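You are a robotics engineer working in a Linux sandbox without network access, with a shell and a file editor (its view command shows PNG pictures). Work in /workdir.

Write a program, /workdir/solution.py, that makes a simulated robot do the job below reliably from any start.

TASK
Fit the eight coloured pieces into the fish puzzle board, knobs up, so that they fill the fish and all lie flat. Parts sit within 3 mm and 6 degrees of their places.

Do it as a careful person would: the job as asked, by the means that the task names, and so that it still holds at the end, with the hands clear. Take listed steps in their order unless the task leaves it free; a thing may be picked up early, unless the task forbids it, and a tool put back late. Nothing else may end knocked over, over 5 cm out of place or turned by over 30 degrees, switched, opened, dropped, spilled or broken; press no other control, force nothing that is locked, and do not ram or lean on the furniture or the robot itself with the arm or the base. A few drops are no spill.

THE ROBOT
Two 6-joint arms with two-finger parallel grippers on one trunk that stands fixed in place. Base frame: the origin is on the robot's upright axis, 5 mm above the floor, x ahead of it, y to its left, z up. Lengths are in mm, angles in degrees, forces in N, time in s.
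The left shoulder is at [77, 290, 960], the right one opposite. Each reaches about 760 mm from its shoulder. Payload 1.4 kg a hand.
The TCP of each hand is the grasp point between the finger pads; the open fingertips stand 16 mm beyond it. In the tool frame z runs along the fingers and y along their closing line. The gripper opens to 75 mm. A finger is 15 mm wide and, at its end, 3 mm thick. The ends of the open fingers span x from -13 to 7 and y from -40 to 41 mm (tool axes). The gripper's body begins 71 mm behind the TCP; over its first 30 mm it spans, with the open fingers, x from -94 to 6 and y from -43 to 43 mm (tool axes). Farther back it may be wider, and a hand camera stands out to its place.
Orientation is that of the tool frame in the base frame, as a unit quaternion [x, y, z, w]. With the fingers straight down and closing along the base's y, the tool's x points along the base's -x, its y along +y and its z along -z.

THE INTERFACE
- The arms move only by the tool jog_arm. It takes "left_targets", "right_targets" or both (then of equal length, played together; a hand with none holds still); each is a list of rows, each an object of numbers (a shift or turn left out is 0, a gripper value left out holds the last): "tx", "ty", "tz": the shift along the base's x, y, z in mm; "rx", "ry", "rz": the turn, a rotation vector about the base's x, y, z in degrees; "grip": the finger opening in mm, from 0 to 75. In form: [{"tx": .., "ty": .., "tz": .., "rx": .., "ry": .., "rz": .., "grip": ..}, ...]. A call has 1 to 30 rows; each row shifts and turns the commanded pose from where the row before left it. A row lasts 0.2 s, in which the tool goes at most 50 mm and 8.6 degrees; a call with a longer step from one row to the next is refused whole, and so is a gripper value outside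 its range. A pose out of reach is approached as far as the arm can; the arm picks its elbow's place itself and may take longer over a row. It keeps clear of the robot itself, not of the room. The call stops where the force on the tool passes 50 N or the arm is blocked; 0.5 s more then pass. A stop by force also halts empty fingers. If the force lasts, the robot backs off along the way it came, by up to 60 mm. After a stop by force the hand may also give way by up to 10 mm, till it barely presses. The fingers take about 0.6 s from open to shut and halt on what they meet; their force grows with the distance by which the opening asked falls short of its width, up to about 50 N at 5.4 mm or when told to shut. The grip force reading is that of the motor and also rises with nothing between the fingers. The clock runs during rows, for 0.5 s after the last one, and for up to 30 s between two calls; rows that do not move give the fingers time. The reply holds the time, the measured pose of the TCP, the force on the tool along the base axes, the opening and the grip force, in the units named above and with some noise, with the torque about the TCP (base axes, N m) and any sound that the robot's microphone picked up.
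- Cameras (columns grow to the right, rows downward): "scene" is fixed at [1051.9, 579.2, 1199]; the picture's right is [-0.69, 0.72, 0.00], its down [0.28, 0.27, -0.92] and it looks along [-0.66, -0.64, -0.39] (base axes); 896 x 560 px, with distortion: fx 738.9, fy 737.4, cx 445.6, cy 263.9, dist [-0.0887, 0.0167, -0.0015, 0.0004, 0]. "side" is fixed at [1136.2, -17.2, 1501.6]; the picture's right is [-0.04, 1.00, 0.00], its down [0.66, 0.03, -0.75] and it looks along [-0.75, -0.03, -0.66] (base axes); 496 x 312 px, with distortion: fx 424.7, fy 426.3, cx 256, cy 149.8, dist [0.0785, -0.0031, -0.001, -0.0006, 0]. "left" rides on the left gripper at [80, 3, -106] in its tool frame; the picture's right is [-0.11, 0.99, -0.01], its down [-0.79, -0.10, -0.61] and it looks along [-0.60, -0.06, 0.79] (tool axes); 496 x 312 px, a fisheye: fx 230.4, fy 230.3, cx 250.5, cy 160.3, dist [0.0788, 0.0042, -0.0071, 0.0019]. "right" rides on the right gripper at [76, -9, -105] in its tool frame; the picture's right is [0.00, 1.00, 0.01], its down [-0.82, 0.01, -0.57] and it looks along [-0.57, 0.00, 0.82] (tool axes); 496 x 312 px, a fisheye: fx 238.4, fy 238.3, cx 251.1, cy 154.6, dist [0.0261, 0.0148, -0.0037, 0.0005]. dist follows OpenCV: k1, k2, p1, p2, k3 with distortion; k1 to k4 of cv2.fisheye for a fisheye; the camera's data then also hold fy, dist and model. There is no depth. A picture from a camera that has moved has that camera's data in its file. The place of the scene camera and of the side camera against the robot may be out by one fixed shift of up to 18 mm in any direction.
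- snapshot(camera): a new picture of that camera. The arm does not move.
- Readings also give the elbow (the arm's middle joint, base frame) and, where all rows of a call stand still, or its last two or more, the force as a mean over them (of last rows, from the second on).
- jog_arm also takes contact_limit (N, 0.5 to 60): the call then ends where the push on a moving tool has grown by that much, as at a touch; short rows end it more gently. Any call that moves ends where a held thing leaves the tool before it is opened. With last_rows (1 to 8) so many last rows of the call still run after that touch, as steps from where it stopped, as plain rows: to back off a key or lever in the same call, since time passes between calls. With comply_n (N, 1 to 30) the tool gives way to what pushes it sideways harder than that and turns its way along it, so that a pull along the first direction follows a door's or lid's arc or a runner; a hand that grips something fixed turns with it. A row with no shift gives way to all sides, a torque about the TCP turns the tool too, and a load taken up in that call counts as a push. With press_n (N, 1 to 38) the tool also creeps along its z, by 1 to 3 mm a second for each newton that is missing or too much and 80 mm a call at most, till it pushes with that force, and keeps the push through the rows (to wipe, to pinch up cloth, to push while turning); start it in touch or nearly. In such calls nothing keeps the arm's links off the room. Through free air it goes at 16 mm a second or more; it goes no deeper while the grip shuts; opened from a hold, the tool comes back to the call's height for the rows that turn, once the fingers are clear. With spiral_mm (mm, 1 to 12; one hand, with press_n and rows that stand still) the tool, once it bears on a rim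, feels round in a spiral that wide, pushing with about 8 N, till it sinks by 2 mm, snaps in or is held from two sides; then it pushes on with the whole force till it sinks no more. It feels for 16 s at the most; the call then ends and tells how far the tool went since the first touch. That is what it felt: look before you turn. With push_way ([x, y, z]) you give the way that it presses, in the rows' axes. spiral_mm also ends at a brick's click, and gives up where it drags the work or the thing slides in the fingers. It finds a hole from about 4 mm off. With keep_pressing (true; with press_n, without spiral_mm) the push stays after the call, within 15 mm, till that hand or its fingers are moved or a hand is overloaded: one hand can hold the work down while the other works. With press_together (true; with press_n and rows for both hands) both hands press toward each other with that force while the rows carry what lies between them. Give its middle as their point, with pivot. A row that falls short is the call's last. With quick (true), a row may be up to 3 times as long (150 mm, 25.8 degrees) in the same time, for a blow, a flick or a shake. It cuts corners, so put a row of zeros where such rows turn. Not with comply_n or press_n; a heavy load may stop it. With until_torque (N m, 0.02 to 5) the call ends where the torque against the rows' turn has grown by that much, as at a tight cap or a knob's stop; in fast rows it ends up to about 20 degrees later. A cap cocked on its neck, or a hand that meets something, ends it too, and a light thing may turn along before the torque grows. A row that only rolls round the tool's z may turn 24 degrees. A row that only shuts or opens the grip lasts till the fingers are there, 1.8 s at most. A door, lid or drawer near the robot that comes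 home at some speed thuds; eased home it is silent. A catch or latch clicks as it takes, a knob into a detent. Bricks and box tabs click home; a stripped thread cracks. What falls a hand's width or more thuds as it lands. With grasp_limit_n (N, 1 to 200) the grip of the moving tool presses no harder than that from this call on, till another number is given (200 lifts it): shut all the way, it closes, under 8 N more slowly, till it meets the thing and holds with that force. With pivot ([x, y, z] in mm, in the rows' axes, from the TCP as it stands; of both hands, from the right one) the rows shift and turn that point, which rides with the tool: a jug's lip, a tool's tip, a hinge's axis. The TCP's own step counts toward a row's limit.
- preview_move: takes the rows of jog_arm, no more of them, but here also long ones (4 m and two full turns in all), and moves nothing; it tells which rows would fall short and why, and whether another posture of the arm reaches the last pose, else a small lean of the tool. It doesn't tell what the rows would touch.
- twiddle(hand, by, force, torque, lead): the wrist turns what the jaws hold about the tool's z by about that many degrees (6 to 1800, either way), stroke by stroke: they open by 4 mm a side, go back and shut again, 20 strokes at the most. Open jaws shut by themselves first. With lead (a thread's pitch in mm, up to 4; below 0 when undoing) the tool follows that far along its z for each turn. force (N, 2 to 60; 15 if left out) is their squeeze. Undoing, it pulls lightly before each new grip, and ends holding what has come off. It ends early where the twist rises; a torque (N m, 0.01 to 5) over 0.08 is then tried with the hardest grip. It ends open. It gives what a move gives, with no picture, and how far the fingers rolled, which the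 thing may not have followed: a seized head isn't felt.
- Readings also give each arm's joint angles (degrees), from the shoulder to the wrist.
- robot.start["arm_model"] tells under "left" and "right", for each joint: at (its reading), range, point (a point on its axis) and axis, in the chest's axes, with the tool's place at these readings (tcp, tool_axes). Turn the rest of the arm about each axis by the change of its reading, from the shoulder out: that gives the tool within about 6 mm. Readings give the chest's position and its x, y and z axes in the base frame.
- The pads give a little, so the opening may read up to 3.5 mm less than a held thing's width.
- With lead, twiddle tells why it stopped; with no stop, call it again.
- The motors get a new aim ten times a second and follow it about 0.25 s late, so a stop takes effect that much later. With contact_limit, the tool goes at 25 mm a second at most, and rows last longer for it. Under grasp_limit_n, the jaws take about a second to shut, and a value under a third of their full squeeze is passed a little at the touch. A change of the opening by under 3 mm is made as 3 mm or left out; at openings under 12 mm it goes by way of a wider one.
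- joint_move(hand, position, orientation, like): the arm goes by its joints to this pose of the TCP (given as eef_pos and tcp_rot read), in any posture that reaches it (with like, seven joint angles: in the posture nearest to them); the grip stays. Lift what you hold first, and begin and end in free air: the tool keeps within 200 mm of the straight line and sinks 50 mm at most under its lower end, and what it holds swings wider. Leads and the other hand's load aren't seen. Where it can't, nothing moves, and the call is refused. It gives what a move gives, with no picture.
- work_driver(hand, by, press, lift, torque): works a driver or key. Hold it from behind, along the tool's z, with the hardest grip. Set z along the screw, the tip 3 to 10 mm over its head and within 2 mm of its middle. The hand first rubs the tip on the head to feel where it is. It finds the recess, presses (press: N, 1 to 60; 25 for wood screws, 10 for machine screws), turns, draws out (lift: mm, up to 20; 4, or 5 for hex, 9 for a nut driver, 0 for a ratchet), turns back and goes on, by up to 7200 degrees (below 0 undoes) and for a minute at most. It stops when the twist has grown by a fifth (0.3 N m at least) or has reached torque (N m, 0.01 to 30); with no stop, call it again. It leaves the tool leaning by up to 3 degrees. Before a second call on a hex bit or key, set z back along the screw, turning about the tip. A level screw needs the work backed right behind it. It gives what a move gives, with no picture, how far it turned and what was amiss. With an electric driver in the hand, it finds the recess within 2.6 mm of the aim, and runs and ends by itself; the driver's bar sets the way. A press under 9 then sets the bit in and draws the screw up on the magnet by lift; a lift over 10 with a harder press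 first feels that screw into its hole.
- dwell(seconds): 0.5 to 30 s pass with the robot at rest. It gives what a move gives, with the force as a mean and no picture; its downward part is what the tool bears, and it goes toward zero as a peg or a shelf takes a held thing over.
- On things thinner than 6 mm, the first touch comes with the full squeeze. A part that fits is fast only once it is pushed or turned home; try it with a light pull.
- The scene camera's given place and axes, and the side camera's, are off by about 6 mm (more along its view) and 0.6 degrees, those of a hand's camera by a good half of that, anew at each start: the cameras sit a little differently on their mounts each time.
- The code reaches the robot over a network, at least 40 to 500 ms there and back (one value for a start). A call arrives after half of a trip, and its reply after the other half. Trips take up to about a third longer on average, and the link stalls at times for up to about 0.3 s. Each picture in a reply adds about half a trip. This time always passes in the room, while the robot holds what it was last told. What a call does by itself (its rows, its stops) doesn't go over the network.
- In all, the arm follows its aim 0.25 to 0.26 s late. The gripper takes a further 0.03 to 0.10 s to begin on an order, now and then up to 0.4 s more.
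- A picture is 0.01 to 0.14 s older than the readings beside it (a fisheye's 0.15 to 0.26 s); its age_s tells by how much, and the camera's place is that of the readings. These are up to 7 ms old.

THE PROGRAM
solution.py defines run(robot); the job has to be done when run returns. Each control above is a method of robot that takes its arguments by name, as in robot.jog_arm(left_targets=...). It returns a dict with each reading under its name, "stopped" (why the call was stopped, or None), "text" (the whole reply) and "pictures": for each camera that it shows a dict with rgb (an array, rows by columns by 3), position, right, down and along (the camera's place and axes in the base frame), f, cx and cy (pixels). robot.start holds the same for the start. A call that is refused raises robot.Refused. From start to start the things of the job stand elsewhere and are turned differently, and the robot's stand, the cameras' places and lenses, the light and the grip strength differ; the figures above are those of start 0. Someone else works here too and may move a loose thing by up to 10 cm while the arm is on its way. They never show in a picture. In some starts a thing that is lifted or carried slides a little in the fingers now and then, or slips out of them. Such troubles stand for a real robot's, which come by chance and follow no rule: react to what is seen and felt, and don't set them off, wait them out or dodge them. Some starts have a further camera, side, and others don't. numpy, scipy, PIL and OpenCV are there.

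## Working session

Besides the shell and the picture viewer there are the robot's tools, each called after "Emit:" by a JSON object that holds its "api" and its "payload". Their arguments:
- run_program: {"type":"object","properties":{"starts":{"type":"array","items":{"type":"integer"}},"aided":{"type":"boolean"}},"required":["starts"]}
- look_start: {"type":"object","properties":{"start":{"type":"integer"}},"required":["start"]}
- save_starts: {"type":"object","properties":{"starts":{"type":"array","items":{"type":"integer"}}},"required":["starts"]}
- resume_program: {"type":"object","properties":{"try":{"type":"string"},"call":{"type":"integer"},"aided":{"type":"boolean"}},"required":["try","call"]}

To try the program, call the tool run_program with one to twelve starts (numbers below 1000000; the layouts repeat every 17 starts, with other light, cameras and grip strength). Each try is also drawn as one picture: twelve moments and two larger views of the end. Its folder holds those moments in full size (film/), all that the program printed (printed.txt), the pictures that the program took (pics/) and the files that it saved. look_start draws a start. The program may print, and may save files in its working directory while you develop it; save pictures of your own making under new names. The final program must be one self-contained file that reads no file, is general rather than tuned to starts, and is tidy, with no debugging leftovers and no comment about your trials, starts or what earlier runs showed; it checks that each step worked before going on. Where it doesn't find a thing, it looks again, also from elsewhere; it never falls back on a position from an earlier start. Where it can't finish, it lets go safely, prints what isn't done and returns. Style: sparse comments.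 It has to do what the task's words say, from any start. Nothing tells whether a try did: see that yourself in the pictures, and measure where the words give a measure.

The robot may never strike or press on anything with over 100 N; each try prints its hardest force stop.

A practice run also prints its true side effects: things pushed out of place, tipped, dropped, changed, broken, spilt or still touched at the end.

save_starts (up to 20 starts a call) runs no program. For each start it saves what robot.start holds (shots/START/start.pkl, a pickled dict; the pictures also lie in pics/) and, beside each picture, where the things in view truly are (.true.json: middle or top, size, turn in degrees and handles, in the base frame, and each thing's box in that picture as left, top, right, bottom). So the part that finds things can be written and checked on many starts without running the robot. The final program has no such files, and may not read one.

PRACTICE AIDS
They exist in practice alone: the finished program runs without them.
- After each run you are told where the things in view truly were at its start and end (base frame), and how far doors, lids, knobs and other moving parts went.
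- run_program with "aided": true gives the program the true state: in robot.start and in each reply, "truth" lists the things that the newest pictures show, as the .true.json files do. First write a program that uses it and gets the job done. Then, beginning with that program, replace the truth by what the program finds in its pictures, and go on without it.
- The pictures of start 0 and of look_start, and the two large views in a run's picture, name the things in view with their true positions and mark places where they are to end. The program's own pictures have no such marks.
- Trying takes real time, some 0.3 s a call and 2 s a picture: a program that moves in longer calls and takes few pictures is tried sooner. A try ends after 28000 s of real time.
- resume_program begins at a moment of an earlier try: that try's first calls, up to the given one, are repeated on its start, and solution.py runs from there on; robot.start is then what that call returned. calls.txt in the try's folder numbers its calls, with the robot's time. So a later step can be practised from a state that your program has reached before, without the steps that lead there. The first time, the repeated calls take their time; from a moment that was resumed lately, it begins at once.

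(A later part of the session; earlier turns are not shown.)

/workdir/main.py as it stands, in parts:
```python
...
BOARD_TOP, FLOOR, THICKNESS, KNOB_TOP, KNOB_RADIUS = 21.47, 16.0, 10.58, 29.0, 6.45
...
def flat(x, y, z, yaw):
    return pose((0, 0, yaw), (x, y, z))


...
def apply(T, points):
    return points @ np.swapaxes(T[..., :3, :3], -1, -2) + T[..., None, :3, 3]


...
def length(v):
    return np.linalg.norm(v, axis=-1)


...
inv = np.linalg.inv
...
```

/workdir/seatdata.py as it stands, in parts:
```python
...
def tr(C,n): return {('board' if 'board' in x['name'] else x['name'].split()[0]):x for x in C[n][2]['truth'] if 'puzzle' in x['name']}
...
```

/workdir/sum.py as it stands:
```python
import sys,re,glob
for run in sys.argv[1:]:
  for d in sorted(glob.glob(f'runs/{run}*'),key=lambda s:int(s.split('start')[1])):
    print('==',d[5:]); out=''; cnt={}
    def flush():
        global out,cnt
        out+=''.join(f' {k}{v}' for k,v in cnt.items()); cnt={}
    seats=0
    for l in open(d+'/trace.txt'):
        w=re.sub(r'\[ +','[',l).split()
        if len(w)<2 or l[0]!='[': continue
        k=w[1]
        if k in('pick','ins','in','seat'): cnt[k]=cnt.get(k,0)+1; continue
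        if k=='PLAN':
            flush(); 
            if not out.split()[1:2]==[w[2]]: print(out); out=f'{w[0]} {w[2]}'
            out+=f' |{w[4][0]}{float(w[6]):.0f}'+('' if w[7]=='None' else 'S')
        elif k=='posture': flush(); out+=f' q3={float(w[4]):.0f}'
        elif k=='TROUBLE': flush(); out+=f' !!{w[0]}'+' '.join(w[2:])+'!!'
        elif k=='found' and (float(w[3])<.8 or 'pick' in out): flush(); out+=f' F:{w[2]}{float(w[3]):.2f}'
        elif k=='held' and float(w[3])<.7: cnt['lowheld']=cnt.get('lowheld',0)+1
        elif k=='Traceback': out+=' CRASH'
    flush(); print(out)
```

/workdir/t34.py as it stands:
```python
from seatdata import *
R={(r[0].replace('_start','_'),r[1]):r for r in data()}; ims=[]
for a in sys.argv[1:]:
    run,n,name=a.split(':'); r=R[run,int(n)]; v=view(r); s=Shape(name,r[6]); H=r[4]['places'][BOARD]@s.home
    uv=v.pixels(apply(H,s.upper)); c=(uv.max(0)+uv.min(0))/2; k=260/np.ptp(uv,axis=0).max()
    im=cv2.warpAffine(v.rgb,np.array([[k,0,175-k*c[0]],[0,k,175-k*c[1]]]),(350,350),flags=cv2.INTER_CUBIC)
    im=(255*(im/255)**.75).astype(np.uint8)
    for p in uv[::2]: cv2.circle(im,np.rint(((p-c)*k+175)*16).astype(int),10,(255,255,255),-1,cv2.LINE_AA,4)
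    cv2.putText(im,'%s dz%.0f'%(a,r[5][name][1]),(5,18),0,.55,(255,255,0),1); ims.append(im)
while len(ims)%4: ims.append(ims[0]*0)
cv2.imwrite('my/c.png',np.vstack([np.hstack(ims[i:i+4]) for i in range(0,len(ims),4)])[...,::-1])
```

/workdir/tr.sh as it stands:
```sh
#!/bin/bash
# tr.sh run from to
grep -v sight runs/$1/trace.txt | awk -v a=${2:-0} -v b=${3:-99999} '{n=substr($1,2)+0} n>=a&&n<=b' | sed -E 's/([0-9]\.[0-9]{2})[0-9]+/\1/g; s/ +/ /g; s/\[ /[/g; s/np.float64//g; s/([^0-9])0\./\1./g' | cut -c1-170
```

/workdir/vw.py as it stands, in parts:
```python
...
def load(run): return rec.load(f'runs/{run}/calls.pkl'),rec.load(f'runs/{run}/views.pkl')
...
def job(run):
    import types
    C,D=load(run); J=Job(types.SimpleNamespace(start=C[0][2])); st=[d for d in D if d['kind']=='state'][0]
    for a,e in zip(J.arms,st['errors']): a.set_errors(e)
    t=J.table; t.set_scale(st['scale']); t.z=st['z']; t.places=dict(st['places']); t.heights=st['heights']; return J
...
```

Emit:
{"api": "run_program", "payload": {"starts": [34,35,37,38,40,41,45,49], "aided": true}}

```text
start 34: the program ran to its end; ended at 879 s after 647 calls; force stops 0; side effects: none; picture: runs/028_start34/film.png
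truly, at the start (base frame, mm): fish puzzle board middle [557.0, -109.0, 756.0], turned -92.0 degrees; yellow puzzle piece middle [578.0, -299.0, 759.0], turned 102.0 degrees; teal puzzle piece middle [366.0, 190.0, 759.0], turned 99.0 degrees; white puzzle piece middle [460.0, -390.0, 759.0], turned -103.0 degrees; orange puzzle piece middle [400.0, -216.0, 759.0], turned 137.0 degrees; blue puzzle piece middle [595.0, -397.0, 759.0], turned 28.0 degrees; red puzzle piece middle [403.0, -3.0, 759.0], turned 174.0 degrees; green puzzle piece middle [441.0, 158.0, 759.0], turned -64.0 degrees; purple puzzle piece middle [518.0, 373.0, 759.0], turned 160.0 degrees; flat table carton first short flap middle [651.0, 200.0, 814.0], turned to -0.0 degrees (shut 0.0, open 110.0); flat table carton back long flap middle [635.0, 274.0, 818.0], turned to -0.0 degrees (shut 0.0, open 110.0); flat table carton front long flap middle [687.0, 267.0, 818.0], turned to -0.0 degrees (shut 0.0, open 110.0)
truly, at the end (base frame, mm): fish puzzle board middle [557.0, -109.0, 756.0], turned -92.0 degrees; yellow puzzle piece middle [561.0, -19.0, 774.0], turned -92.0 degrees; teal puzzle piece middle [585.0, -60.0, 774.0], turned -92.0 degrees; white puzzle piece middle [543.0, -63.0, 774.0], turned -92.0 degrees; orange puzzle piece middle [557.0, -104.0, 774.0], turned -92.0 degrees; blue puzzle piece middle [556.0, -146.0, 774.0], turned -92.0 degrees; red puzzle piece middle [554.0, -192.0, 774.0], turned -92.0 degrees; green puzzle piece middle [612.0, -105.0, 774.0], turned -92.0 degrees; purple puzzle piece middle [504.0, -109.0, 774.0], turned -92.0 degrees; tall table carton first short flap middle [673.0, 500.0, 892.0], turned to -0.0 degrees (shut 0.0, open 110.0);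 flat table carton back long flap middle [635.0, 274.0, 818.0], turned to -0.0 degrees (shut 0.0, open 110.0)
truly, parts that move: flat table carton first short flap turns from 0 (shut) to 110 (open) degrees: -0 at the start, -0 to -0 on the way, -0 at the end; flat table carton back long flap turns from 0 (shut) to 110 (open) degrees: -0 at the start, -0 to -0 on the way, -0 at the end; flat table carton front long flap turns from 0 (shut) to 110 (open) degrees: -0 at the start, -0 to -0 on the way, -0 at the end; flat table carton second short flap turns from 0 (shut) to 110 (open) degrees: -0 at the start, -0 to -0 on the way, -0 at the end; tall table carton first short flap turns from 0 (shut) to 110 (open) degrees: -0 at the start, -0 to -0 on the way, -0 at the end; tall table carton back long flap turns from 0 (shut) to 110 (open) degrees: -0 at the start, -0 to -0 on the way, -0 at the end; tall table carton front long flap turns from 0 (shut) to 110 (open) degrees: -0 at the start, -0 to -0 on the way, -0 at the end
Trying again: the teal piece has slipped out.
Trying again: the orange piece has slipped out.
All eight pieces sit flat in the board.
calls 647 clock 879.3 real 858 cpu 70

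start 35: the program ran to its end; ended at 1293 s after 809 calls; force stops 0; side effects: none; picture: runs/028_start35/film.png
truly, at the start (base frame, mm): fish puzzle board middle [497.0, -185.0, 766.0], turned -75.0 degrees; yellow puzzle piece middle [339.0, -226.0, 770.0], turned -47.0 degrees; teal puzzle piece middle [459.0, 176.0, 770.0], turned 24.0 degrees; white puzzle piece middle [484.0, -475.0, 770.0], turned 1.0 degrees; orange puzzle piece middle [453.0, 41.0, 770.0], turned -168.0 degrees; blue puzzle piece middle [590.0, -488.0, 770.0], turned 99.0 degrees; red puzzle piece middle [407.0, -400.0, 770.0], turned 93.0 degrees; green puzzle piece middle [604.0, 24.0, 770.0], turned -171.0 degrees; purple puzzle piece middle [521.0, 275.0, 770.0], turned 17.0 degrees; flat table carton back long flap middle [628.0, 199.0, 825.0], turned to -0.0 degrees (shut 0.0, open 110.0); flat table carton first short flap middle [639.0, 128.0, 820.0], turned to -0.0 degrees (shut 0.0, open 110.0); flat table carton front long flap middle [676.0, 189.0, 825.0], turned to -0.0 degrees (shut 0.0, open 110.0); flat table carton middle [652.0, 194.0, 787.0], turned 79.0 degrees; flat table carton second short flap middle [665.0, 260.0, 820.0], turned to -0.0 degrees (shut 0.0, open 110.0); tall table carton first short flap middle [665.0, 365.0, 895.0], turned to -0.0 degrees (shut 0.0, open 110.0)
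truly, at the end (base frame, mm): fish puzzle board middle [497.0, -185.0, 766.0], turned -75.0 degrees; yellow puzzle piece middle [473.0, -94.0, 786.0], turned -75.0 degrees; teal puzzle piece middle [509.0, -129.0, 786.0], turned -76.0 degrees; white puzzle piece middle [469.0, -144.0, 786.0], turned -76.0 degrees; orange puzzle piece middle [495.0, -181.0, 786.0], turned -76.0 degrees; blue puzzle piece middle [506.0, -224.0, 786.0], turned -75.0 degrees; red puzzle piece middle [519.0, -269.0, 786.0], turned -75.0 degrees; green puzzle piece middle [551.0, -166.0, 786.0], turned -76.0 degrees; purple puzzle piece middle [443.0, -202.0, 786.0], turned -75.0 degrees; tall table carton back long flap middle [657.0, 418.0, 899.0], turned to -0.0 degrees (shut 0.0, open 110.0); tall table carton first short flap middle [665.0, 365.0, 895.0], turned to -0.0 degrees (shut 0.0, open 110.0)
truly, parts that move: flat table carton back long flap turns from 0 (shut) to 110 (open) degrees: -0 at the start, -0 to -0 on the way, -0 at the end; flat table carton first short flap turns from 0 (shut) to 110 (open) degrees: -0 at the start, -0 to -0 on the way, -0 at the end; flat table carton front long flap turns from 0 (shut) to 110 (open) degrees: -0 at the start, -0 to -0 on the way, -0 at the end; flat table carton second short flap turns from 0 (shut) to 110 (open) degrees: -0 at the start, -0 to -0 on the way, -0 at the end; tall table carton first short flap turns from 0 (shut) to 110 (open) degrees: -0 at the start, -0 to -0 on the way, -0 at the end; tall table carton back long flap turns from 0 (shut) to 110 (open) degrees: -0 at the start, -0 to -0 on the way, -0 at the end; tall table carton front long flap turns from 0 (shut) to 110 (open) degrees: -0 at the start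, -0 to -0 on the way, -0 at the end
Trying again: the yellow piece has slipped out.
Trying again: lost sight of the teal piece.
Trying again: the white piece has slipped out.
Trying again: lost sight of the white piece.
All eight pieces sit flat in the board.
calls 809 clock 1293.0 real 1121 cpu 107

start 37: the program ran to its end; ended at 926 s after 639 calls; force stops 0; side effects: none; picture: runs/028_start37/film.png
truly, at the start (base frame, mm): fish puzzle board middle [526.0, -156.0, 754.0], turned -95.0 degrees; yellow puzzle piece middle [568.0, 72.0, 757.0], turned -159.0 degrees; teal puzzle piece middle [371.0, -87.0, 757.0], turned 58.0 degrees; white puzzle piece middle [572.0, -445.0, 757.0], turned 123.0 degrees; orange puzzle piece middle [448.0, 226.0, 757.0], turned -74.0 degrees; blue puzzle piece middle [416.0, -462.0, 757.0], turned -110.0 degrees; red puzzle piece middle [416.0, -359.0, 757.0], turned 76.0 degrees; green puzzle piece middle [606.0, -345.0, 757.0], turned 13.0 degrees; purple puzzle piece middle [468.0, 82.0, 757.0], turned 118.0 degrees
truly, at the end (base frame, mm): fish puzzle board middle [526.0, -156.0, 754.0], turned -95.0 degrees; yellow puzzle piece middle [534.0, -60.0, 774.0], turned -96.0 degrees; teal puzzle piece middle [557.0, -106.0, 774.0], turned -95.0 degrees; white puzzle piece middle [513.0, -108.0, 774.0], turned -95.0 degrees; orange puzzle piece middle [526.0, -151.0, 774.0], turned -95.0 degrees; blue puzzle piece middle [522.0, -197.0, 774.0], turned -95.0 degrees; red puzzle piece middle [518.0, -246.0, 774.0], turned -95.0 degrees; green puzzle piece middle [585.0, -155.0, 774.0], turned -95.0 degrees; purple puzzle piece middle [468.0, -154.0, 774.0], turned -95.0 degrees; tall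 table carton back long flap middle [680.0, 434.0, 880.0], turned to -0.0 degrees (shut 0.0, open 110.0); tall table carton first short flap middle [687.0, 384.0, 876.0], turned to -0.0 degrees (shut 0.0, open 110.0)
truly, parts that move: flat table carton first short flap turns from 0 (shut) to 110 (open) degrees: -0 at the start, -0 to -0 on the way, -0 at the end; flat table carton back long flap turns from 0 (shut) to 110 (open) degrees: -0 at the start, -0 to -0 on the way, -0 at the end; flat table carton front long flap turns from 0 (shut) to 110 (open) degrees: -0 at the start, -0 to -0 on the way, -0 at the end; tall table carton first short flap turns from 0 (shut) to 110 (open) degrees: -0 at the start, -0 to -0 on the way, -0 at the end; tall table carton back long flap turns from 0 (shut) to 110 (open) degrees: -0 at the start, -0 to -0 on the way, -0 at the end; tall table carton front long flap turns from 0 (shut) to 110 (open) degrees: -0 at the start, -0 to -0 on the way, -0 at the end; flat table carton second short flap turns from 0 (shut) to 110 (open) degrees: -0 at the start, -0 to -0 on the way, -0 at the end
Trying again: the white piece has slipped out.
Trying again: the green piece has slipped out.
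All eight pieces sit flat in the board.
calls 639 clock 925.7 real 866 cpu 83

start 38: the program ran to its end; ended at 1178 s after 684 calls; force stops 0; side effects: none; picture: runs/028_start38/film.png
truly, at the start (base frame, mm): fish puzzle board middle [365.0, -179.0, 758.0], turned -7.0 degrees; yellow puzzle piece middle [224.0, -419.0, 762.0], turned -85.0 degrees; teal puzzle piece middle [408.0, 164.0, 762.0], turned 6.0 degrees; white puzzle piece middle [442.0, -421.0, 762.0], turned 69.0 degrees; orange puzzle piece middle [396.0, 311.0, 762.0], turned -72.0 degrees; blue puzzle piece middle [317.0, 49.0, 762.0], turned -79.0 degrees; red puzzle piece middle [250.0, -345.0, 762.0], turned 89.0 degrees; green puzzle piece middle [508.0, 26.0, 762.0], turned 101.0 degrees; purple puzzle piece middle [327.0, -449.0, 762.0], turned -126.0 degrees; flat table carton first short flap middle [544.0, 135.0, 810.0], turned to -0.0 degrees (shut 0.0, open 110.0); flat table carton back long flap middle [541.0, 205.0, 815.0], turned to -0.0 degrees (shut 0.0, open 110.0); carving wrapped in paper middle [634.0, -240.0, 763.0], turned 168.0 degrees; flat table carton front long flap middle [587.0, 190.0, 815.0], turned to -0.0 degrees (shut 0.0, open 110.0); flat table carton middle [564.0, 197.0, 778.0], turned 72.0 degrees; pale pink wrapping sheet middle [630.0, -357.0, 752.0], its own corners [[744.0, -438.0, 748.0], [749.0, -281.0, 759.0], [518.0, -277.0, 755.0], [512.0, -431.0, 753.0]], 100% lying open; flat table carton second short flap middle [584.0, 260.0, 810.0], turned to -0.0 degrees (shut 0.0, open 110.0)
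truly, at the end (base frame, mm): fish puzzle board middle [365.0, -179.0, 758.0], turned -7.0 degrees; yellow puzzle piece middle [266.0, -168.0, 779.0], turned -7.0 degrees; teal puzzle piece middle [314.0, -145.0, 779.0], turned -7.0 degrees; white puzzle piece middle [313.0, -191.0, 779.0], turned -7.0 degrees; orange puzzle piece middle [359.0, -179.0, 779.0], turned -7.0 degrees; blue puzzle piece middle [405.0, -184.0, 779.0], turned -7.0 degrees; red puzzle piece middle [456.0, -190.0, 779.0], turned -7.0 degrees; green puzzle piece middle [366.0, -119.0, 779.0], turned -8.0 degrees; purple puzzle piece middle [360.0, -238.0, 782.0], turned -7.0 degrees; tall table carton first short flap middle [618.0, 444.0, 881.0], turned to -0.0 degrees (shut 0.0, open 110.0); flat table carton back long flap middle [541.0, 205.0, 815.0], turned to -0.0 degrees (shut 0.0, open 110.0); flat table carton second short flap middle [584.0, 260.0, 810.0], turned to -0.0 degrees (shut 0.0, open 110.0); tall table carton back long flap middle [646.0, 487.0, 886.0], turned to -0.0 degrees (shut 0.0, open 110.0); tall table carton front long flap middle [667.0, 430.0, 886.0], turned to -0.0 degrees (shut 0.0, open 110.0); flat table carton middle [564.0, 197.0, 778.0], turned 72.0 degrees; flat table carton front long flap middle [587.0, 190.0, 815.0], turned to -0.0 degrees (shut 0.0, open 110.0)
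truly, parts that move: flat table carton first short flap turns from 0 (shut) to 110 (open) degrees: -0 at the start, -0 to -0 on the way, -0 at the end; flat table carton back long flap turns from 0 (shut) to 110 (open) degrees: -0 at the start, -0 to -0 on the way, -0 at the end; flat table carton front long flap turns from 0 (shut) to 110 (open) degrees: -0 at the start, -0 to -0 on the way, -0 at the end; flat table carton second short flap turns from 0 (shut) to 110 (open) degrees: -0 at the start, -0 to -0 on the way, -0 at the end; tall table carton first short flap turns from 0 (shut) to 110 (open) degrees: -0 at the start, -0 to -0 on the way, -0 at the end; tall table carton back long flap turns from 0 (shut) to 110 (open) degrees: -0 at the start, -0 to -0 on the way, -0 at the end; tall table carton front long flap turns from 0 (shut) to 110 (open) degrees: -0 at the start, -0 to -0 on the way, -0 at the end
Trying again: the yellow piece is not to be seen.
Trying again: the yellow piece is not to be seen.
Trying again: the yellow piece has slipped out.
Trying again: the red piece has slipped out.
All eight pieces sit flat in the board.
calls 684 clock 1177.3 real 1015 cpu 86

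start 40: the program ran to its end; ended at 866 s after 549 calls; force stops 0; side effects: none; picture: runs/028_start40/film.png
truly, at the start (base frame, mm): fish puzzle board middle [428.0, -14.0, 763.0], turned -81.0 degrees; yellow puzzle piece middle [472.0, -328.0, 767.0], turned -34.0 degrees; teal puzzle piece middle [353.0, -345.0, 767.0], turned -44.0 degrees; white puzzle piece middle [374.0, 383.0, 767.0], turned -143.0 degrees; orange puzzle piece middle [240.0, 142.0, 767.0], turned -9.0 degrees; blue puzzle piece middle [392.0, 217.0, 767.0], turned -169.0 degrees; red puzzle piece middle [359.0, -229.0, 767.0], turned 88.0 degrees; green puzzle piece middle [270.0, 310.0, 767.0], turned -166.0 degrees; purple puzzle piece middle [462.0, -221.0, 767.0], turned -165.0 degrees; flat table carton back long flap middle [493.0, 357.0, 823.0], turned to -0.0 degrees (shut 0.0, open 110.0); flat table carton second short flap middle [525.0, 423.0, 818.0], turned to -0.0 degrees (shut 0.0, open 110.0); flat table carton first short flap middle [511.0, 286.0, 818.0], turned to -0.0 degrees (shut 0.0, open 110.0); flat table carton front long flap middle [543.0, 351.0, 823.0], turned to -0.0 degrees (shut 0.0, open 110.0); flat table carton middle [518.0, 354.0, 784.0], turned 84.0 degrees; tall table carton first short flap middle [563.0, 577.0, 900.0], turned to -0.0 degrees (shut 0.0, open 110.0); tall table carton back long flap middle [537.0, 627.0, 904.0], turned to -0.0 degrees (shut 0.0, open 110.0)
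truly, at the end (base frame, mm): fish puzzle board middle [428.0, -14.0, 763.0], turned -81.0 degrees; yellow puzzle piece middle [413.0, 83.0, 784.0], turned -82.0 degrees; teal puzzle piece middle [448.0, 44.0, 784.0], turned -81.0 degrees; white puzzle piece middle [404.0, 32.0, 784.0], turned -81.0 degrees; orange puzzle piece middle [428.0, -9.0, 784.0], turned -82.0 degrees; blue puzzle piece middle [434.0, -54.0, 784.0], turned -82.0 degrees; red puzzle piece middle [442.0, -104.0, 784.0], turned -81.0 degrees; green puzzle piece middle [486.0, 1.0, 784.0], turned -81.0 degrees; purple puzzle piece middle [371.0, -24.0, 784.0], turned -82.0 degrees; flat table carton back long flap middle [493.0, 357.0, 823.0], turned to -0.0 degrees (shut 0.0, open 110.0); flat table carton first short flap middle [511.0, 286.0, 818.0], turned to -0.0 degrees (shut 0.0, open 110.0); flat table carton front long flap middle [543.0, 351.0, 823.0], turned to -0.0 degrees (shut 0.0, open 110.0); flat table carton middle [518.0, 354.0, 784.0], turned 84.0 degrees; tall table carton first short flap middle [563.0, 577.0, 900.0], turned to -0.0 degrees (shut 0.0, open 110.0); tall table carton back long flap middle [537.0, 627.0, 904.0], turned to -0.0 degrees (shut 0.0, open 110.0); dark red pen middle [584.0, 359.0, 759.0], turned 84.0 degrees
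truly, parts that move: flat table carton back long flap turns from 0 (shut) to 110 (open) degrees: -0 at the start, -0 to -0 on the way, -0 at the end; flat table carton second short flap turns from 0 (shut) to 110 (open) degrees: -0 at the start, -0 to -0 on the way, -0 at the end; flat table carton first short flap turns from 0 (shut) to 110 (open) degrees: -0 at the start, -0 to -0 on the way, -0 at the end; flat table carton front long flap turns from 0 (shut) to 110 (open) degrees: -0 at the start, -0 to -0 on the way, -0 at the end; tall table carton first short flap turns from 0 (shut) to 110 (open) degrees: -0 at the start, -0 to -0 on the way, -0 at the end; tall table carton back long flap turns from 0 (shut) to 110 (open) degrees: -0 at the start, -0 to -0 on the way, -0 at the end
Trying again: the yellow piece has slipped out.
Trying again: the white piece has slipped out.
All eight pieces sit flat in the board.
calls 549 clock 865.5 real 789 cpu 71

start 41: the program ran to its end; ended at 1052 s after 692 calls; force stops 0; side effects: none; picture: runs/028_start41/film.png
truly, at the start (base frame, mm): fish puzzle board middle [497.0, -185.0, 752.0], turned -76.0 degrees; yellow puzzle piece middle [516.0, -392.0, 755.0], turned 97.0 degrees; teal puzzle piece middle [352.0, 106.0, 755.0], turned -43.0 degrees; white puzzle piece middle [371.0, -518.0, 755.0], turned 172.0 degrees; orange puzzle piece middle [385.0, 11.0, 755.0], turned 83.0 degrees; blue puzzle piece middle [450.0, 231.0, 755.0], turned -51.0 degrees; red puzzle piece middle [388.0, -427.0, 755.0], turned 21.0 degrees; green puzzle piece middle [502.0, 89.0, 755.0], turned -113.0 degrees; purple puzzle piece middle [586.0, -507.0, 755.0], turned 11.0 degrees; tall table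 carton back long flap middle [678.0, 428.0, 886.0], turned to -0.0 degrees (shut 0.0, open 110.0); flat table carton back long flap middle [604.0, 174.0, 813.0], turned to -0.0 degrees (shut 0.0, open 110.0); flat table carton second short flap middle [642.0, 239.0, 808.0], turned to -0.0 degrees (shut 0.0, open 110.0); tall table carton first short flap middle [706.0, 382.0, 881.0], turned to -0.0 degrees (shut 0.0, open 110.0); flat table carton middle [629.0, 170.0, 773.0], turned 80.0 degrees; flat table carton front long flap middle [655.0, 165.0, 813.0], turned to -0.0 degrees (shut 0.0, open 110.0); tall table carton middle [710.0, 425.0, 810.0], turned 85.0 degrees
truly, at the end (base frame, mm): fish puzzle board middle [497.0, -185.0, 752.0], turned -76.0 degrees; yellow puzzle piece middle [473.0, -91.0, 772.0], turned -76.0 degrees; teal puzzle piece middle [510.0, -127.0, 772.0], turned -76.0 degrees; white puzzle piece middle [468.0, -143.0, 772.0], turned -76.0 degrees; orange puzzle piece middle [495.0, -180.0, 772.0], turned -76.0 degrees; blue puzzle piece middle [507.0, -224.0, 772.0], turned -75.0 degrees; red puzzle piece middle [519.0, -272.0, 772.0], turned -75.0 degrees; green puzzle piece middle [552.0, -165.0, 772.0], turned -75.0 degrees; purple puzzle piece middle [442.0, -202.0, 772.0], turned -76.0 degrees; tall table carton back long flap middle [678.0, 428.0, 886.0], turned to -0.0 degrees (shut 0.0, open 110.0)
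truly, parts that move: tall table carton back long flap turns from 0 (shut) to 110 (open) degrees: -0 at the start, -0 to -0 on the way, -0 at the end; flat table carton back long flap turns from 0 (shut) to 110 (open) degrees: -0 at the start, -0 to -0 on the way, -0 at the end; flat table carton second short flap turns from 0 (shut) to 110 (open) degrees: -0 at the start, -0 to -0 on the way, -0 at the end; tall table carton first short flap turns from 0 (shut) to 110 (open) degrees: -0 at the start, -0 to -0 on the way, -0 at the end; flat table carton front long flap turns from 0 (shut) to 110 (open) degrees: -0 at the start, -0 to -0 on the way, -0 at the end; flat table carton first short flap turns from 0 (shut) to 110 (open) degrees: -0 at the start, -0 to -0 on the way, -0 at the end; tall table carton front long flap turns from 0 (shut) to 110 (open) degrees: -0 at the start, -0 to -0 on the way, -0 at the end; tall table carton second short flap turns from 0 (shut) to 110 (open) degrees: -0 at the start, -0 to -0 on the way, -0 at the end
Trying again: the white piece has slipped out.
Trying again: the orange piece has slipped out.
All eight pieces sit flat in the board.
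calls 692 clock 1051.9 real 955 cpu 87

start 45: the program ran to its end; ended at 1128 s after 700 calls; force stops 0; side effects: none; picture: runs/028_start45/film.png
truly, at the start (base frame, mm): fish puzzle board middle [469.0, -118.0, 769.0], turned 4.0 degrees; yellow puzzle piece middle [521.0, -393.0, 773.0], turned 48.0 degrees; teal puzzle piece middle [377.0, 178.0, 773.0], turned 173.0 degrees; white puzzle piece middle [418.0, -409.0, 773.0], turned -39.0 degrees; orange puzzle piece middle [389.0, 38.0, 773.0], turned 108.0 degrees; blue puzzle piece middle [540.0, -307.0, 773.0], turned -91.0 degrees; red puzzle piece middle [368.0, -312.0, 773.0], turned 75.0 degrees; green puzzle piece middle [590.0, 59.0, 773.0], turned -40.0 degrees; purple puzzle piece middle [422.0, 432.0, 773.0], turned 8.0 degrees; flat table carton first short flap middle [617.0, 211.0, 822.0], turned to -0.0 degrees (shut 0.0, open 110.0); flat table carton back long flap middle [607.0, 281.0, 827.0], turned to -0.0 degrees (shut 0.0, open 110.0); flat table carton front long flap middle [654.0, 271.0, 827.0], turned to -0.0 degrees (shut 0.0, open 110.0); flat table carton middle [630.0, 276.0, 790.0], turned 78.0 degrees; flat table carton second short flap middle [644.0, 340.0, 822.0], turned to -0.0 degrees (shut 0.0, open 110.0)
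truly, at the end (base frame, mm): fish puzzle board middle [469.0, -118.0, 769.0], turned 4.0 degrees; yellow puzzle piece middle [378.0, -124.0, 788.0], turned 3.0 degrees; teal puzzle piece middle [417.0, -96.0, 788.0], turned 4.0 degrees; white puzzle piece middle [425.0, -137.0, 788.0], turned 4.0 degrees; orange puzzle piece middle [464.0, -119.0, 788.0], turned 4.0 degrees; blue puzzle piece middle [506.0, -116.0, 788.0], turned 4.0 degrees; red puzzle piece middle [551.0, -113.0, 788.0], turned 4.0 degrees; green puzzle piece middle [460.0, -65.0, 788.0], turned 3.0 degrees; purple puzzle piece middle [475.0, -171.0, 788.0], turned 4.0 degrees; flat table carton back long flap middle [607.0, 281.0, 827.0], turned to -0.0 degrees (shut 0.0, open 110.0); tall table carton first short flap middle [649.0, 494.0, 907.0], turned to -0.0 degrees (shut 0.0, open 110.0); flat table carton second short flap middle [644.0, 340.0, 822.0], turned to -0.0 degrees (shut 0.0, open 110.0); flat table carton first short flap middle [617.0, 211.0, 822.0], turned to -0.0 degrees (shut 0.0, open 110.0); tall table carton back long flap middle [676.0, 544.0, 912.0], turned to -0.0 degrees (shut 0.0, open 110.0); flat table carton middle [630.0, 276.0, 790.0], turned 78.0 degrees; flat table carton front long flap middle [654.0, 271.0, 827.0], turned to -0.0 degrees (shut 0.0, open 110.0)
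truly, parts that move: flat table carton first short flap turns from 0 (shut) to 110 (open) degrees: -0 at the start, -0 to -0 on the way, -0 at the end; flat table carton back long flap turns from 0 (shut) to 110 (open) degrees: -0 at the start, -0 to -0 on the way, -0 at the end; flat table carton front long flap turns from 0 (shut) to 110 (open) degrees: -0 at the start, -0 to -0 on the way, -0 at the end; flat table carton second short flap turns from 0 (shut) to 110 (open) degrees: -0 at the start, -0 to -0 on the way, -0 at the end; tall table carton first short flap turns from 0 (shut) to 110 (open) degrees: -0 at the start, -0 to -0 on the way, -0 at the end; tall table carton back long flap turns from 0 (shut) to 110 (open) degrees: -0 at the start, -0 to -0 on the way, -0 at the end; tall table carton front long flap turns from 0 (shut) to 110 (open) degrees: -0 at the start, -0 to -0 on the way, -0 at the end
Trying again: the blue piece has slipped out.
Trying again: the purple piece has slipped out.
All eight pieces sit flat in the board.
calls 700 clock 1127.8 real 1001 cpu 81

start 49: the program ran to its end; ended at 1011 s after 681 calls; force stops 0; side effects: none; picture: runs/028_start49/film.png
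truly, at the start (base frame, mm): fish puzzle board middle [540.0, -268.0, 752.0], turned 101.0 degrees; yellow puzzle piece middle [452.0, 240.0, 755.0], turned 57.0 degrees; teal puzzle piece middle [571.0, 4.0, 755.0], turned 117.0 degrees; white puzzle piece middle [409.0, -475.0, 755.0], turned -147.0 degrees; orange puzzle piece middle [371.0, 64.0, 755.0], turned 145.0 degrees; blue puzzle piece middle [655.0, -488.0, 755.0], turned 123.0 degrees; red puzzle piece middle [371.0, -113.0, 755.0], turned 175.0 degrees; green puzzle piece middle [522.0, -493.0, 755.0], turned 140.0 degrees; purple puzzle piece middle [351.0, 301.0, 755.0], turned 52.0 degrees; flat table carton back long flap middle [590.0, 192.0, 809.0], turned to -0.0 degrees (shut 0.0, open 110.0); flat table carton first short flap middle [607.0, 124.0, 805.0], turned to -0.0 degrees (shut 0.0, open 110.0); flat table carton front long flap middle [638.0, 187.0, 809.0], turned to -0.0 degrees (shut 0.0, open 110.0); flat table carton middle [614.0, 190.0, 771.0], turned 84.0 degrees; flat table carton second short flap middle [621.0, 256.0, 805.0], turned to -0.0 degrees (shut 0.0, open 110.0); tall table carton first short flap middle [642.0, 387.0, 895.0], turned to -0.0 degrees (shut 0.0, open 110.0); dark red pen middle [682.0, 194.0, 747.0], turned 84.0 degrees
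truly, at the end (base frame, mm): fish puzzle board middle [540.0, -268.0, 752.0], turned 101.0 degrees; yellow puzzle piece middle [558.0, -364.0, 772.0], turned 100.0 degrees; teal puzzle piece middle [522.0, -326.0, 772.0], turned 101.0 degrees; white puzzle piece middle [565.0, -312.0, 772.0], turned 101.0 degrees; orange puzzle piece middle [540.0, -273.0, 772.0], turned 101.0 degrees; blue puzzle piece middle [532.0, -228.0, 772.0], turned 101.0 degrees; red puzzle piece middle [522.0, -179.0, 772.0], turned 101.0 degrees; green puzzle piece middle [482.0, -284.0, 772.0], turned 101.0 degrees; purple puzzle piece middle [596.0, -254.0, 772.0], turned 101.0 degrees; tall table carton back long flap middle [642.0, 446.0, 900.0], turned to -0.0 degrees (shut 0.0, open 110.0); tall table carton first short flap middle [642.0, 387.0, 895.0], turned to -0.0 degrees (shut 0.0, open 110.0); flat table carton second short flap middle [621.0, 256.0, 805.0], turned to -0.0 degrees (shut 0.0, open 110.0); flat table carton back long flap middle [590.0, 192.0, 809.0], turned to -0.0 degrees (shut 0.0, open 110.0); tall table carton middle [670.0, 426.0, 816.0], turned 55.0 degrees; tall table carton front long flap middle [698.0, 406.0, 900.0], turned to -0.0 degrees (shut 0.0, open 110.0)
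truly, parts that move: flat table carton back long flap turns from 0 (shut) to 110 (open) degrees: -0 at the start, -0 to -0 on the way, -0 at the end; flat table carton first short flap turns from 0 (shut) to 110 (open) degrees: -0 at the start, -0 to -0 on the way, -0 at the end; flat table carton front long flap turns from 0 (shut) to 110 (open) degrees: -0 at the start, -0 to -0 on the way, -0 at the end; flat table carton second short flap turns from 0 (shut) to 110 (open) degrees: -0 at the start, -0 to -0 on the way, -0 at the end; tall table carton first short flap turns from 0 (shut) to 110 (open) degrees: -0 at the start, -0 to -0 on the way, -0 at the end; tall table carton back long flap turns from 0 (shut) to 110 (open) degrees: -0 at the start, -0 to -0 on the way, -0 at the end; tall table carton front long flap turns from 0 (shut) to 110 (open) degrees: -0 at the start, -0 to -0 on the way, -0 at the end; tall table carton second short flap turns from 0 (shut) to 110 (open) degrees: -0 at the start, -0 to -0 on the way, -0 at the end
Trying again: the yellow piece has slipped out.
Trying again: the right arm stopped: stopped in row 9 (right hand): the held thing left the tool; the commanded pose is now the measured one.
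Trying again: the purple piece has slipped out.
All eight pieces sit flat in the board.
calls 681 clock 1011.4 real 927 cpu 83
```

```bash
cd /workdir; python sum.py 028; ./tr.sh 028_start38 630 700; grep -n found runs/028_start38/trace.txt | cut -c1-150
```

```text
== 028_start34

[57] yellow |r21S pick6 |r26 pick2 ins4 seat1
[108] teal |r31S pick2 |r31 pick2 !![142]the teal piece has slipped out!! seat4 F:teal0.83 |r31 pick2 q3=63 ins9 in3 seat1
[206] white |r21 pick2 q3=69 ins8 in2 seat1
[242] orange |r-10 pick2 !![257]the orange piece has slipped out!! seat4 F:orange0.86 |r21 pick2 q3=66 ins14 in2 seat1
[329] blue |r-10 pick4 ins7 seat1
[366] red |r0 pick2 q3=58 ins35 lowheld1 in1 seat1
[455] green |r31 pick2 q3=61 ins21 in2 lowheld1 seat1
[517] purple |l8S pick2 |r0 pick2 ins14 seat5 F:purple0.86 |r0 pick2 q3=77 ins10 in2 seat10
== 028_start35
 F:white0.74
[58] yellow |r0 pick2 !![74]the yellow piece has slipped out!! seat4 F:yellow0.81 |r0 pick2 q3=76 ins4 in2 seat1
[127] teal |l31S pick2 |r0 !![153]lost sight of the teal piece!! F:teal0.87 |r15 pick2 ins19 seat5 F:teal0.84 |r-10 pick2 q3=71 ins10 in3 seat1
[274] white |r0 pick2 !![289]the white piece has slipped out!! seat4 F:white0.53 |r0 !![323]lost sight of the white piece!! F:white0.50 F:white0.61 |r0 pick3 q3=69 ins11 in2 seat1
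[404] orange |r15 pick2 ins10 seat5 |r0 pick2 q3=81 ins7 in3 seat1
[495] blue |r31S pick2 |r0 pick2 ins10 seat5 F:blue0.83 |r0 pick2 q3=69 ins20 in1 seat1
[625] red |r0 pick2 q3=71 ins18 in2 seat1
[682] green |l41S pick2 |r21 pick2 q3=67 ins14 lowheld3 in3 seat1
[752] purple |l15S pick2 |r0 pick3 q3=85 ins6 in1 seat9
== 028_start37

[58] yellow |l36 pick3 ins6 seat1
[88] teal |r26 pick2 q3=60 ins25 in3 seat1
[166] white |r21 pick2 !![181]the white piece has slipped out!! seat4 F:white0.80 |r21 pick2 q3=61 ins12 in1 seat1
[253] orange |l8S pick2 |r36 pick4 q3=86 ins15 in3 seat1
[330] blue |r0 pick2 ins15 seat5 |r0 pick2 q3=66 ins8 in1 seat1
[429] red |r0 pick2 q3=75 ins11 in1 seat1
[470] green |r26S pick5 |r26 pick2 !![509]the green piece has slipped out!! seat3 F:green0.77 |r26 pick3 q3=59 ins6 in2 seat1
[566] purple |l8S pick2 |r0 pick4 ins13 seat9
== 028_start38
 F:yellow0.68 F:yellow0.68 !![87]the yellow piece is not to be seen!! F:yellow0.68 !![116]the yellow piece is not to be seen!!
[139] yellow |r-10 pick4 !![158]the yellow piece has slipped out!! seat4 F:yellow0.89 |r0 pick2 q3=129 ins5 in2 seat1
[212] teal |l21 pick2 ins14 seat5 |r0 pick2 q3=114 ins12 in2 seat1
[319] white |r0 pick3 ins4 seat1
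[345] orange |l8S pick1 |r31S pick6 |r0 pick4 q3=105 ins8 in2 seat1
[428] blue |r0 pick2 ins8 seat1
[460] red |r0 pick2 !![474]the red piece has slipped out!! seat4 F:red0.91 |r0 pick2 q3=81 ins13 in2 seat1
[548] green |l21S pick2 |r0 pick2 q3=104 ins11 in3 lowheld2 seat1
[615] purple |r0 pick2 q3=105 ins22 in1 seat9
== 028_start40

[59] yellow |r21 pick2 !![74]the yellow piece has slipped out!! seat4 F:yellow0.68 F:yellow0.86 |r21 pick2 q3=63 ins8 in2 seat1
[164] teal |r8S pick2 |l0 pick2 ins8 seat1
[217] white |l0 pick1 !![231]the white piece has slipped out!! seat4 F:white0.89 |l0 pick1 q3=78 ins8 in1 seat1
[289] orange |l0 pick1 ins15 seat1
[333] blue |l21 pick2 q3=60 ins26 in3 lowheld2 seat1
[407] red |r0 pick3 q3=81 ins13 in2 seat1
[458] green |l26 pick1 q3=64 ins10 lowheld4 in3 seat1
[501] purple |r0 pick2 ins10 seat10
== 028_start41
 F:purple0.68
[59] yellow |r0 pick2 q3=74 ins6 in1 seat1
[91] teal |r-10 pick3 ins13 seat5 |r0 pick2 q3=62 ins12 in3 seat1
[203] white |r0 pick2 !![220]the white piece has slipped out!! seat4 F:white0.91 |r0 pick2 q3=89 ins21 in2 seat1
[305] orange |r0 pick3 !![323]the orange piece has slipped out!! seat4 F:orange0.87 |r8 pick2 q3=78 ins5 in2 seat1
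[384] blue |l8S pick3 |r0 pick2 q3=73 ins15 lowheld3 in3 seat1
[459] red |r0 pick2 ins6 seat5 |r0 pick2 q3=70 ins21 in1 seat1
[566] green |r26 pick2 q3=68 ins13 in3 seat1 F:purple0.78
[642] purple |r31S pick2 |r0 pick2 ins5 seat10
== 028_start45

[63] yellow |r0 pick3 ins7 seat1
[96] teal |r31S pick4 |r0 pick2 q3=90 ins7 in2 seat1
[154] white |r0 pick2 ins14 seat5 |r0 pick2 q3=87 ins8 in3 seat1
[254] orange |r8 pick3 ins8 seat5 F:orange0.72 |r15 pick2 q3=84 ins9 lowheld1 in2 seat1
[347] blue |r15 pick2 !![361]the blue piece has slipped out!! seat4 F:blue0.88 |r15 pick3 q3=66 ins11 in3 seat1
[432] red |r26 pick1 q3=70 ins33 in1 seat1
[515] green |l36S pick3 |r0 pick2 q3=67 ins14 in2 seat1
[587] purple |l8S pick3 |r0 pick2 !![624]the purple piece has slipped out!! seat4 F:purple0.86 |r0 pick2 q3=80 ins11 in3 seat10
== 028_start49
 F:white0.68
[57] yellow |l15S pick2 !![72]the yellow piece has slipped out!! F:yellow0.68 F:yellow0.92 |l15S pick1 |r-10 pick2 q3=64 ins11 in1 seat1
[148] teal |r36S pick4 |r0 pick2 q3=77 ins13 in2 seat1
[216] white |r-10 pick2 q3=65 ins12 in2 seat1
[263] orange |r0 pick3 !![277]the right arm stopped: stopped in row 9 (right hand): the held thing left the tool; the commanded pose is now the measured one!! seat3 F:orange0.91 |r0 pick2 q3=64 ins6 in2 seat1
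[322] blue |r41S pick2 |r0 pick2 ins8 seat5 F:blue0.83 |r0 pick2 q3=74 ins10 in2 seat1
[431] red |r0 pick2 ins6 seat5 |r0 pick2 q3=74 ins8 in1 seat1
[512] green |r0 pick5 q3=82 ins20 in2 seat1
[578] purple |l8S pick1 |r26 pick2 !![612]the purple piece has slipped out!! seat4 F:purple0.84 |r26 pick4 q3=66 ins6 in3 seat10
[630] held purple .88 0 [-.13 -.12 .05 -. .08 -.12] 12.2
[630] posture [7.35 34.54 105.28 42.63 88.86 13.11]
[632] held purple .89 0 [-.09 -.06 .12 -.02 .11 -.05] 12.2
[632] ins [.28 .06 -15.3 -.2 -.65 -.02] gap .26 clear 3.9 sh .99 .88 0 0
[634] ins [-.84 .07 -11.36 -.25 -.62 -.12] gap -.24 clear -.1 sh .99 .90 0 0
[636] ins [-.62 .11 -11.34 -.3 -.68 -.1 ] gap -.08 clear -.1 sh .99 .89 0 0
[638] ins [-.5 .05 -11.47 -.26 -.79 -.18] gap .08 clear -.0 sh .99 .90 0 1
[640] ins [.25 -.06 -11.59 -.24 -1.05 -.04] gap .31 clear -.0 sh .99 .87 0 0
[642] ins [.65 .05 -10.77 -.25 -1.23 -.08] gap -.04 clear -.9 sh .99 .92 1 0
[644] ins [-.75 -.12 -10.44 -.32 -.86 .04] gap -.09 clear -1.1 sh .99 .92 0 1
[646] ins [-.79 -.16 -10.39 -.35 -.91 .04] gap -.11 clear -1.2 sh .99 .92 0 2
[648] ins [-.71 -.19 -10.51 -.34 -.96 -.1 ] gap .01 clear -1.1 sh .99 .92 0 3
[650] ins [-.82 .86 -12.03 -.09 -.87 -.11] gap -.53 clear .5 sh .98 .90 0 0
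[652] ins [-.59 -.19 -12.09 -.46 -.91 .07] gap .03 clear .5 sh .99 .92 0 0
[654] ins [-.45 -.16 -12.05 -.49 -1. .09] gap .17 clear .5 sh .99 .92 0 1
[656] ins [-.1 -.12 -11.45 -.47 -1.12 .03] gap .42 clear -.2 sh .99 .91 1 0
[658] ins [.79 .02 -10.06 -.29 -1.54 .25] gap -.01 clear -1.8 sh 1.00 .94 2 0
[660] ins [.08 .13 -10.06 -.22 -1.38 .06] gap .44 clear -1.7 sh .99 .90 2 0
[662] ins [.97 .71 -6.58 -. -2.08 -.48] gap -.54 clear -.2 sh .99 .96 0 0
[664] ins [-.1 .31 -5.97 -.18 -1.8 .34] gap .61 clear -.7 sh 1.00 .96 0 0
[666] ins [.76 .49 -4.42 -.18 -2.04 .45] gap .15 clear -2.3 sh 1.00 .96 0 0
[668] ins [-.43 .24 -3.86 -.49 -1.75 .19] gap .41 clear -2.7 sh 1.00 .96 0 0
[670] ins [-.19 .3 -3.34 -.48 -1.83 .21] gap .57 clear -3.3 sh 1.00 .96 0 0
[672] ins [-.25 .36 -3.25 -.51 -1.82 .28] gap .49 clear -3.4 sh 1.00 .96 1 0
[674] ins [-.29 .35 -3.22 -.52 -1.82 .26] gap .48 clear -3.4 sh 1.00 .94 2 0
[676] in [-.53 .16 -2.86 -.62 -1.79 .19]
[680] seat purple .95 True [.99 -.07 -.95]
[683] seat yellow .99 True [-.13 -.23 -.67]
[683] seat teal .97 True [-.09 -.61 -.77]
[683] seat white .97 True [-.49 -.23 -.42]
[683] seat orange .96 True [-.63 -.48 -.62]
[683] seat blue .95 True [-.28 -.11 .41]
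[683] seat red .82 True [.96 -.62 .45]
[683] seat green .97 True [.54 -.28 -.46]
[683] seat purple .96 True [.21 -.38 1.43]
26:[60] found yellow 0.68 None
27:[60] found teal 0.8459240972101136 (array([415.46, 163.63, 746.37]), np.float64(0.0))
28:[60] found white 0.8189365234247723 (array([ 457.2 , -436.52,  746.37]), np.float64(8.537736462515939e-07))
29:[60] found orange 0.8826757744489281 (array([397.21, 298.41, 746.37]), np.float64(0.0))
30:[60] found blue 0.8585420298869745 (array([338.76,  47.54, 746.37]), np.float64(0.0))
31:[60] found red 0.9689128084264239 (array([ 245.66, -347.91,  746.37]), np.float64(0.0))
32:[60] found green 0.953067272034965 (array([506.43,  36.49, 746.37]), np.float64(0.0))
33:[60] found purple 0.8038401509116775 (array([ 315.87, -463.89,  746.37]), np.float64(0.0))
34:[87] found yellow 0.68 None
36:[116] found yellow 0.68 None
38:[139] found yellow 0.9271261115443324 (array([ 217.55, -426.15,  746.37]), np.float64(1.2074182697257333e-06))
51:[181] found yellow 0.8924766568768221 (array([ 289.46, -151.18,  767.85]), np.float64(10.649771113791145))
93:[275] found teal 0.8805566153486164 (array([ 315.58, -147.39,  769.5 ]), np.float64(13.576884703305618))
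189:[502] found red 0.9112777673925878 (array([ 246.36, -346.08,  746.37]), np.float64(0.0))
```

```bash
cd /workdir && python seatdata.py 028 | grep -v '^02[0-7]'
```

```text
517
028_start34 yellow 2.2 3.9 5 [108]
028_start34 teal 22.5 10.9 25 [151, 154, 157, 161]
028_start34 purple 3.5 6.9 23 [582, 585, 589, 593, 596]
028_start35 yellow 8.1 0.5 0 [84, 88, 92, 95]
028_start35 teal 1.9 6.5 13 [212, 215, 219, 223, 227]
028_start35 orange 4.6 7.5 17 [440, 444, 448, 451, 454]
028_start35 blue 0.8 7.5 14 [549, 552, 556, 560, 564]
028_start37 blue 2.5 7.8 14 [376, 379, 383, 387, 390]
028_start37 green 20.3 6.8 0 [518, 521, 524]
028_start38 teal 4.8 7.0 14 [257, 262, 265, 268, 271]
028_start38 purple 0.3 3.0 4 [680, 683]
028_start41 teal 1.5 5.6 13 [136, 139, 143, 147, 150]
028_start41 red 3.3 8.6 13 [487, 490, 494, 498, 501]
028_start45 white 1.9 9.9 16 [199, 202, 205, 208, 211]
028_start45 orange 4.6 5.9 12 [288, 291, 295, 298, 302]
028_start49 blue 4.3 9.1 6 [373, 376, 380, 384, 388]
028_start49 red 1.7 8.1 11 [459, 463, 467, 471, 474]
```

```bash
cd /workdir && cat > t40.py <<'E'
from seatdata import *
run=sys.argv[1]; C,D=load(run); J=job(run); t=J.table
for n in map(int,sys.argv[2:]):
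    T=tr(C,n); print(n)
    floor=T['board']['foot_top_z'][0]+FLOOR*t.scale; B=flat(*T['board']['centre'][:2],0,np.radians(T['board']['yaw']))
    for k,x in T.items():
        if k=='board': continue
        s=t.shapes[k]; c=apply(s.home,np.r_[(s.corners.max(0)+s.corners.min(0))/2,0][None])[0]
        o=apply(inv(B),np.array([x['centre']]))[0]-c
        if length(o[:2])<25: print('  ',k,o[:2].round(2),round(x['centre'][2]-floor-KNOB_TOP*t.scale/2,2),x['tilt'],x['yaw']-T['board']['yaw'])
print(T['purple'] if 'purple' in T else '')
E
python t40.py 028_start38 632 662 666 670 676 680 683; python t40.py 028_start34 102 104 108 151 206;  ./tr.sh 028_start34 90 110; python t34.py 028_38:680:purple 028_38:683:purple 028_34:108:yellow 028_38:683:green
```

```text
632
   yellow [-0.59 -1.2 ] -0.04 0 0.0
   teal [-0.87 -0.83] -0.04 0 0.0
   white [-0.26 -0.27] -0.04 0 0.0
   orange [-0.97 -0.68] -0.04 0 0.0
   blue [-0.44 -0.96] -0.04 0 0.0
   red [-0.35 -0.77] -0.04 0 0.0
   green [-0.54 -0.36] -0.04 0 -1.0
   purple [-1.16 -1.24] 14.96 1 0.0
662
   yellow [-0.59 -1.2 ] -0.04 0 0.0
   teal [-0.87 -0.83] -0.04 0 0.0
   white [-1.25 -0.39] -0.04 0 -1.0
   orange [-1.96 -0.8 ] -0.04 0 -1.0
   blue [-1.43 -1.08] -0.04 0 1.0
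   red [-0.47  0.22] -0.04 0 0.0
   green [-0.54 -0.36] -0.04 0 -1.0
   purple [-2.16 -1.37] 6.96 1 0.0
666
   yellow [-0.59 -1.2 ] -0.04 0 0.0
   teal [-0.87 -0.83] -0.04 0 0.0
   white [-1.25 -0.39] -0.04 0 -1.0
   orange [-1.96 -0.8 ] -0.04 0 0.0
   blue [-1.55 -0.09] -0.04 0 1.0
   red [-0.47  0.22] -0.04 0 0.0
   green [-0.54 -0.36] -0.04 0 -1.0
   purple [-2.28 -0.37] 4.96 1 0.0
670
   yellow [-0.59 -1.2 ] -0.04 0 0.0
   teal [-0.87 -0.83] -0.04 0 0.0
   white [-1.25 -0.39] -0.04 0 -1.0
   orange [-1.96 -0.8 ] -0.04 0 0.0
   blue [-1.55 -0.09] -0.04 0 1.0
   red [-0.47  0.22] -0.04 0 0.0
   green [-0.54 -0.36] -0.04 0 -1.0
   purple [-1.29 -0.25] 3.96 1 0.0
676
   yellow [-0.59 -1.2 ] -0.04 0 0.0
   teal [-0.87 -0.83] -0.04 0 0.0
   white [-1.25 -0.39] -0.04 0 0.0
   orange [-1.96 -0.8 ] -0.04 0 0.0
   blue [-1.55 -0.09] -0.04 0 0.0
   red [-0.47  0.22] -0.04 0 0.0
   green [-0.54 -0.36] -0.04 0 -1.0
   purple [-1.29 -0.25] 3.96 1 0.0
680
   yellow [-0.59 -1.2 ] -0.04 0 0.0
   teal [-0.87 -0.83] -0.04 0 0.0
   white [-1.25 -0.39] -0.04 0 0.0
   orange [-0.97 -0.68] -0.04 0 0.0
   blue [-1.55 -0.09] -0.04 0 0.0
   red [-0.47  0.22] -0.04 0 0.0
   green [-0.54 -0.36] -0.04 0 -1.0
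   purple [-0.29 -0.13] 2.96 4 0.0
683
   yellow [-0.59 -1.2 ] -0.04 0 0.0
   teal [-0.87 -0.83] -0.04 0 0.0
   white [-1.25 -0.39] -0.04 0 0.0
   orange [-0.97 -0.68] -0.04 0 0.0
   blue [-1.55 -0.09] -0.04 0 0.0
   red [-0.47  0.22] -0.04 0 0.0
   green [-0.54 -0.36] -0.04 0 -1.0
   purple [-0.29 -0.13] 2.96 4 0.0
{'name': 'purple puzzle piece', 'centre': [360.0, -238.0, 782.0], 'size': [87.0, 47.0, 30.0], 'yaw': -7.0, 'tilt': 4, 'foot_top_z': [763.0, 800.0]}
102
   yellow [-1.18 -2.22] 5.94 2 0.0
104
   yellow [-1.18 -2.22] 5.94 2 0.0
108
   yellow [-0.18 -2.19] 3.94 5 0.0
151
   yellow [ 0.75 -0.16] -0.06 0 3.0
   teal [  2.73 -22.33] 10.94 25 -3.0
206
   yellow [-0.25 -0.19] -0.06 0 2.0
   teal [-1.07  0.55] -0.06 0 0.0
{'name': 'purple puzzle piece', 'centre': [518.0, 373.0, 759.0], 'size': [79.0, 43.0, 28.0], 'yaw': 160.0, 'tilt': 0, 'foot_top_z': [745.0, 773.0]}
[91] pick [-.67 -.05 -.44 -.65 .82 .15] .85 .25
[93] held yellow .88 0 [-.46 . .26 -.17 -.04 -.44] 11.0
[96] held yellow .78 0 [.02 -.01 .05 -.17 .18 -.01] 11.0
[98] held yellow .85 0 [.03 -.04 .03 .11 .11 .08] 11.0
[98] ins [-2.76 1.98 -13.13 -. -.09 -.14] gap -1.54 clear 7.8 sh .96 .85 0 0
[100] ins [-.41 -.05 -5.38 -.53 -1.01 -.2 ] gap .22 clear -.8 sh .97 .88 0 0
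[102] ins [-.06 -.18 -5.33 -.69 -1.07 -.07] gap .47 clear -1.0 sh .96 .90 0 0
[104] ins [-.07 -.22 -5.34 -.78 -1.07 -.14] gap .42 clear -1.0 sh .96 .88 1 0
[104] INJECT rim yellow 3.38
[108] seat yellow .83 True [-1.84 -.19 -1.92]
[108] PLAN teal 8.92 right lean 31.00 [480. -328.]
```

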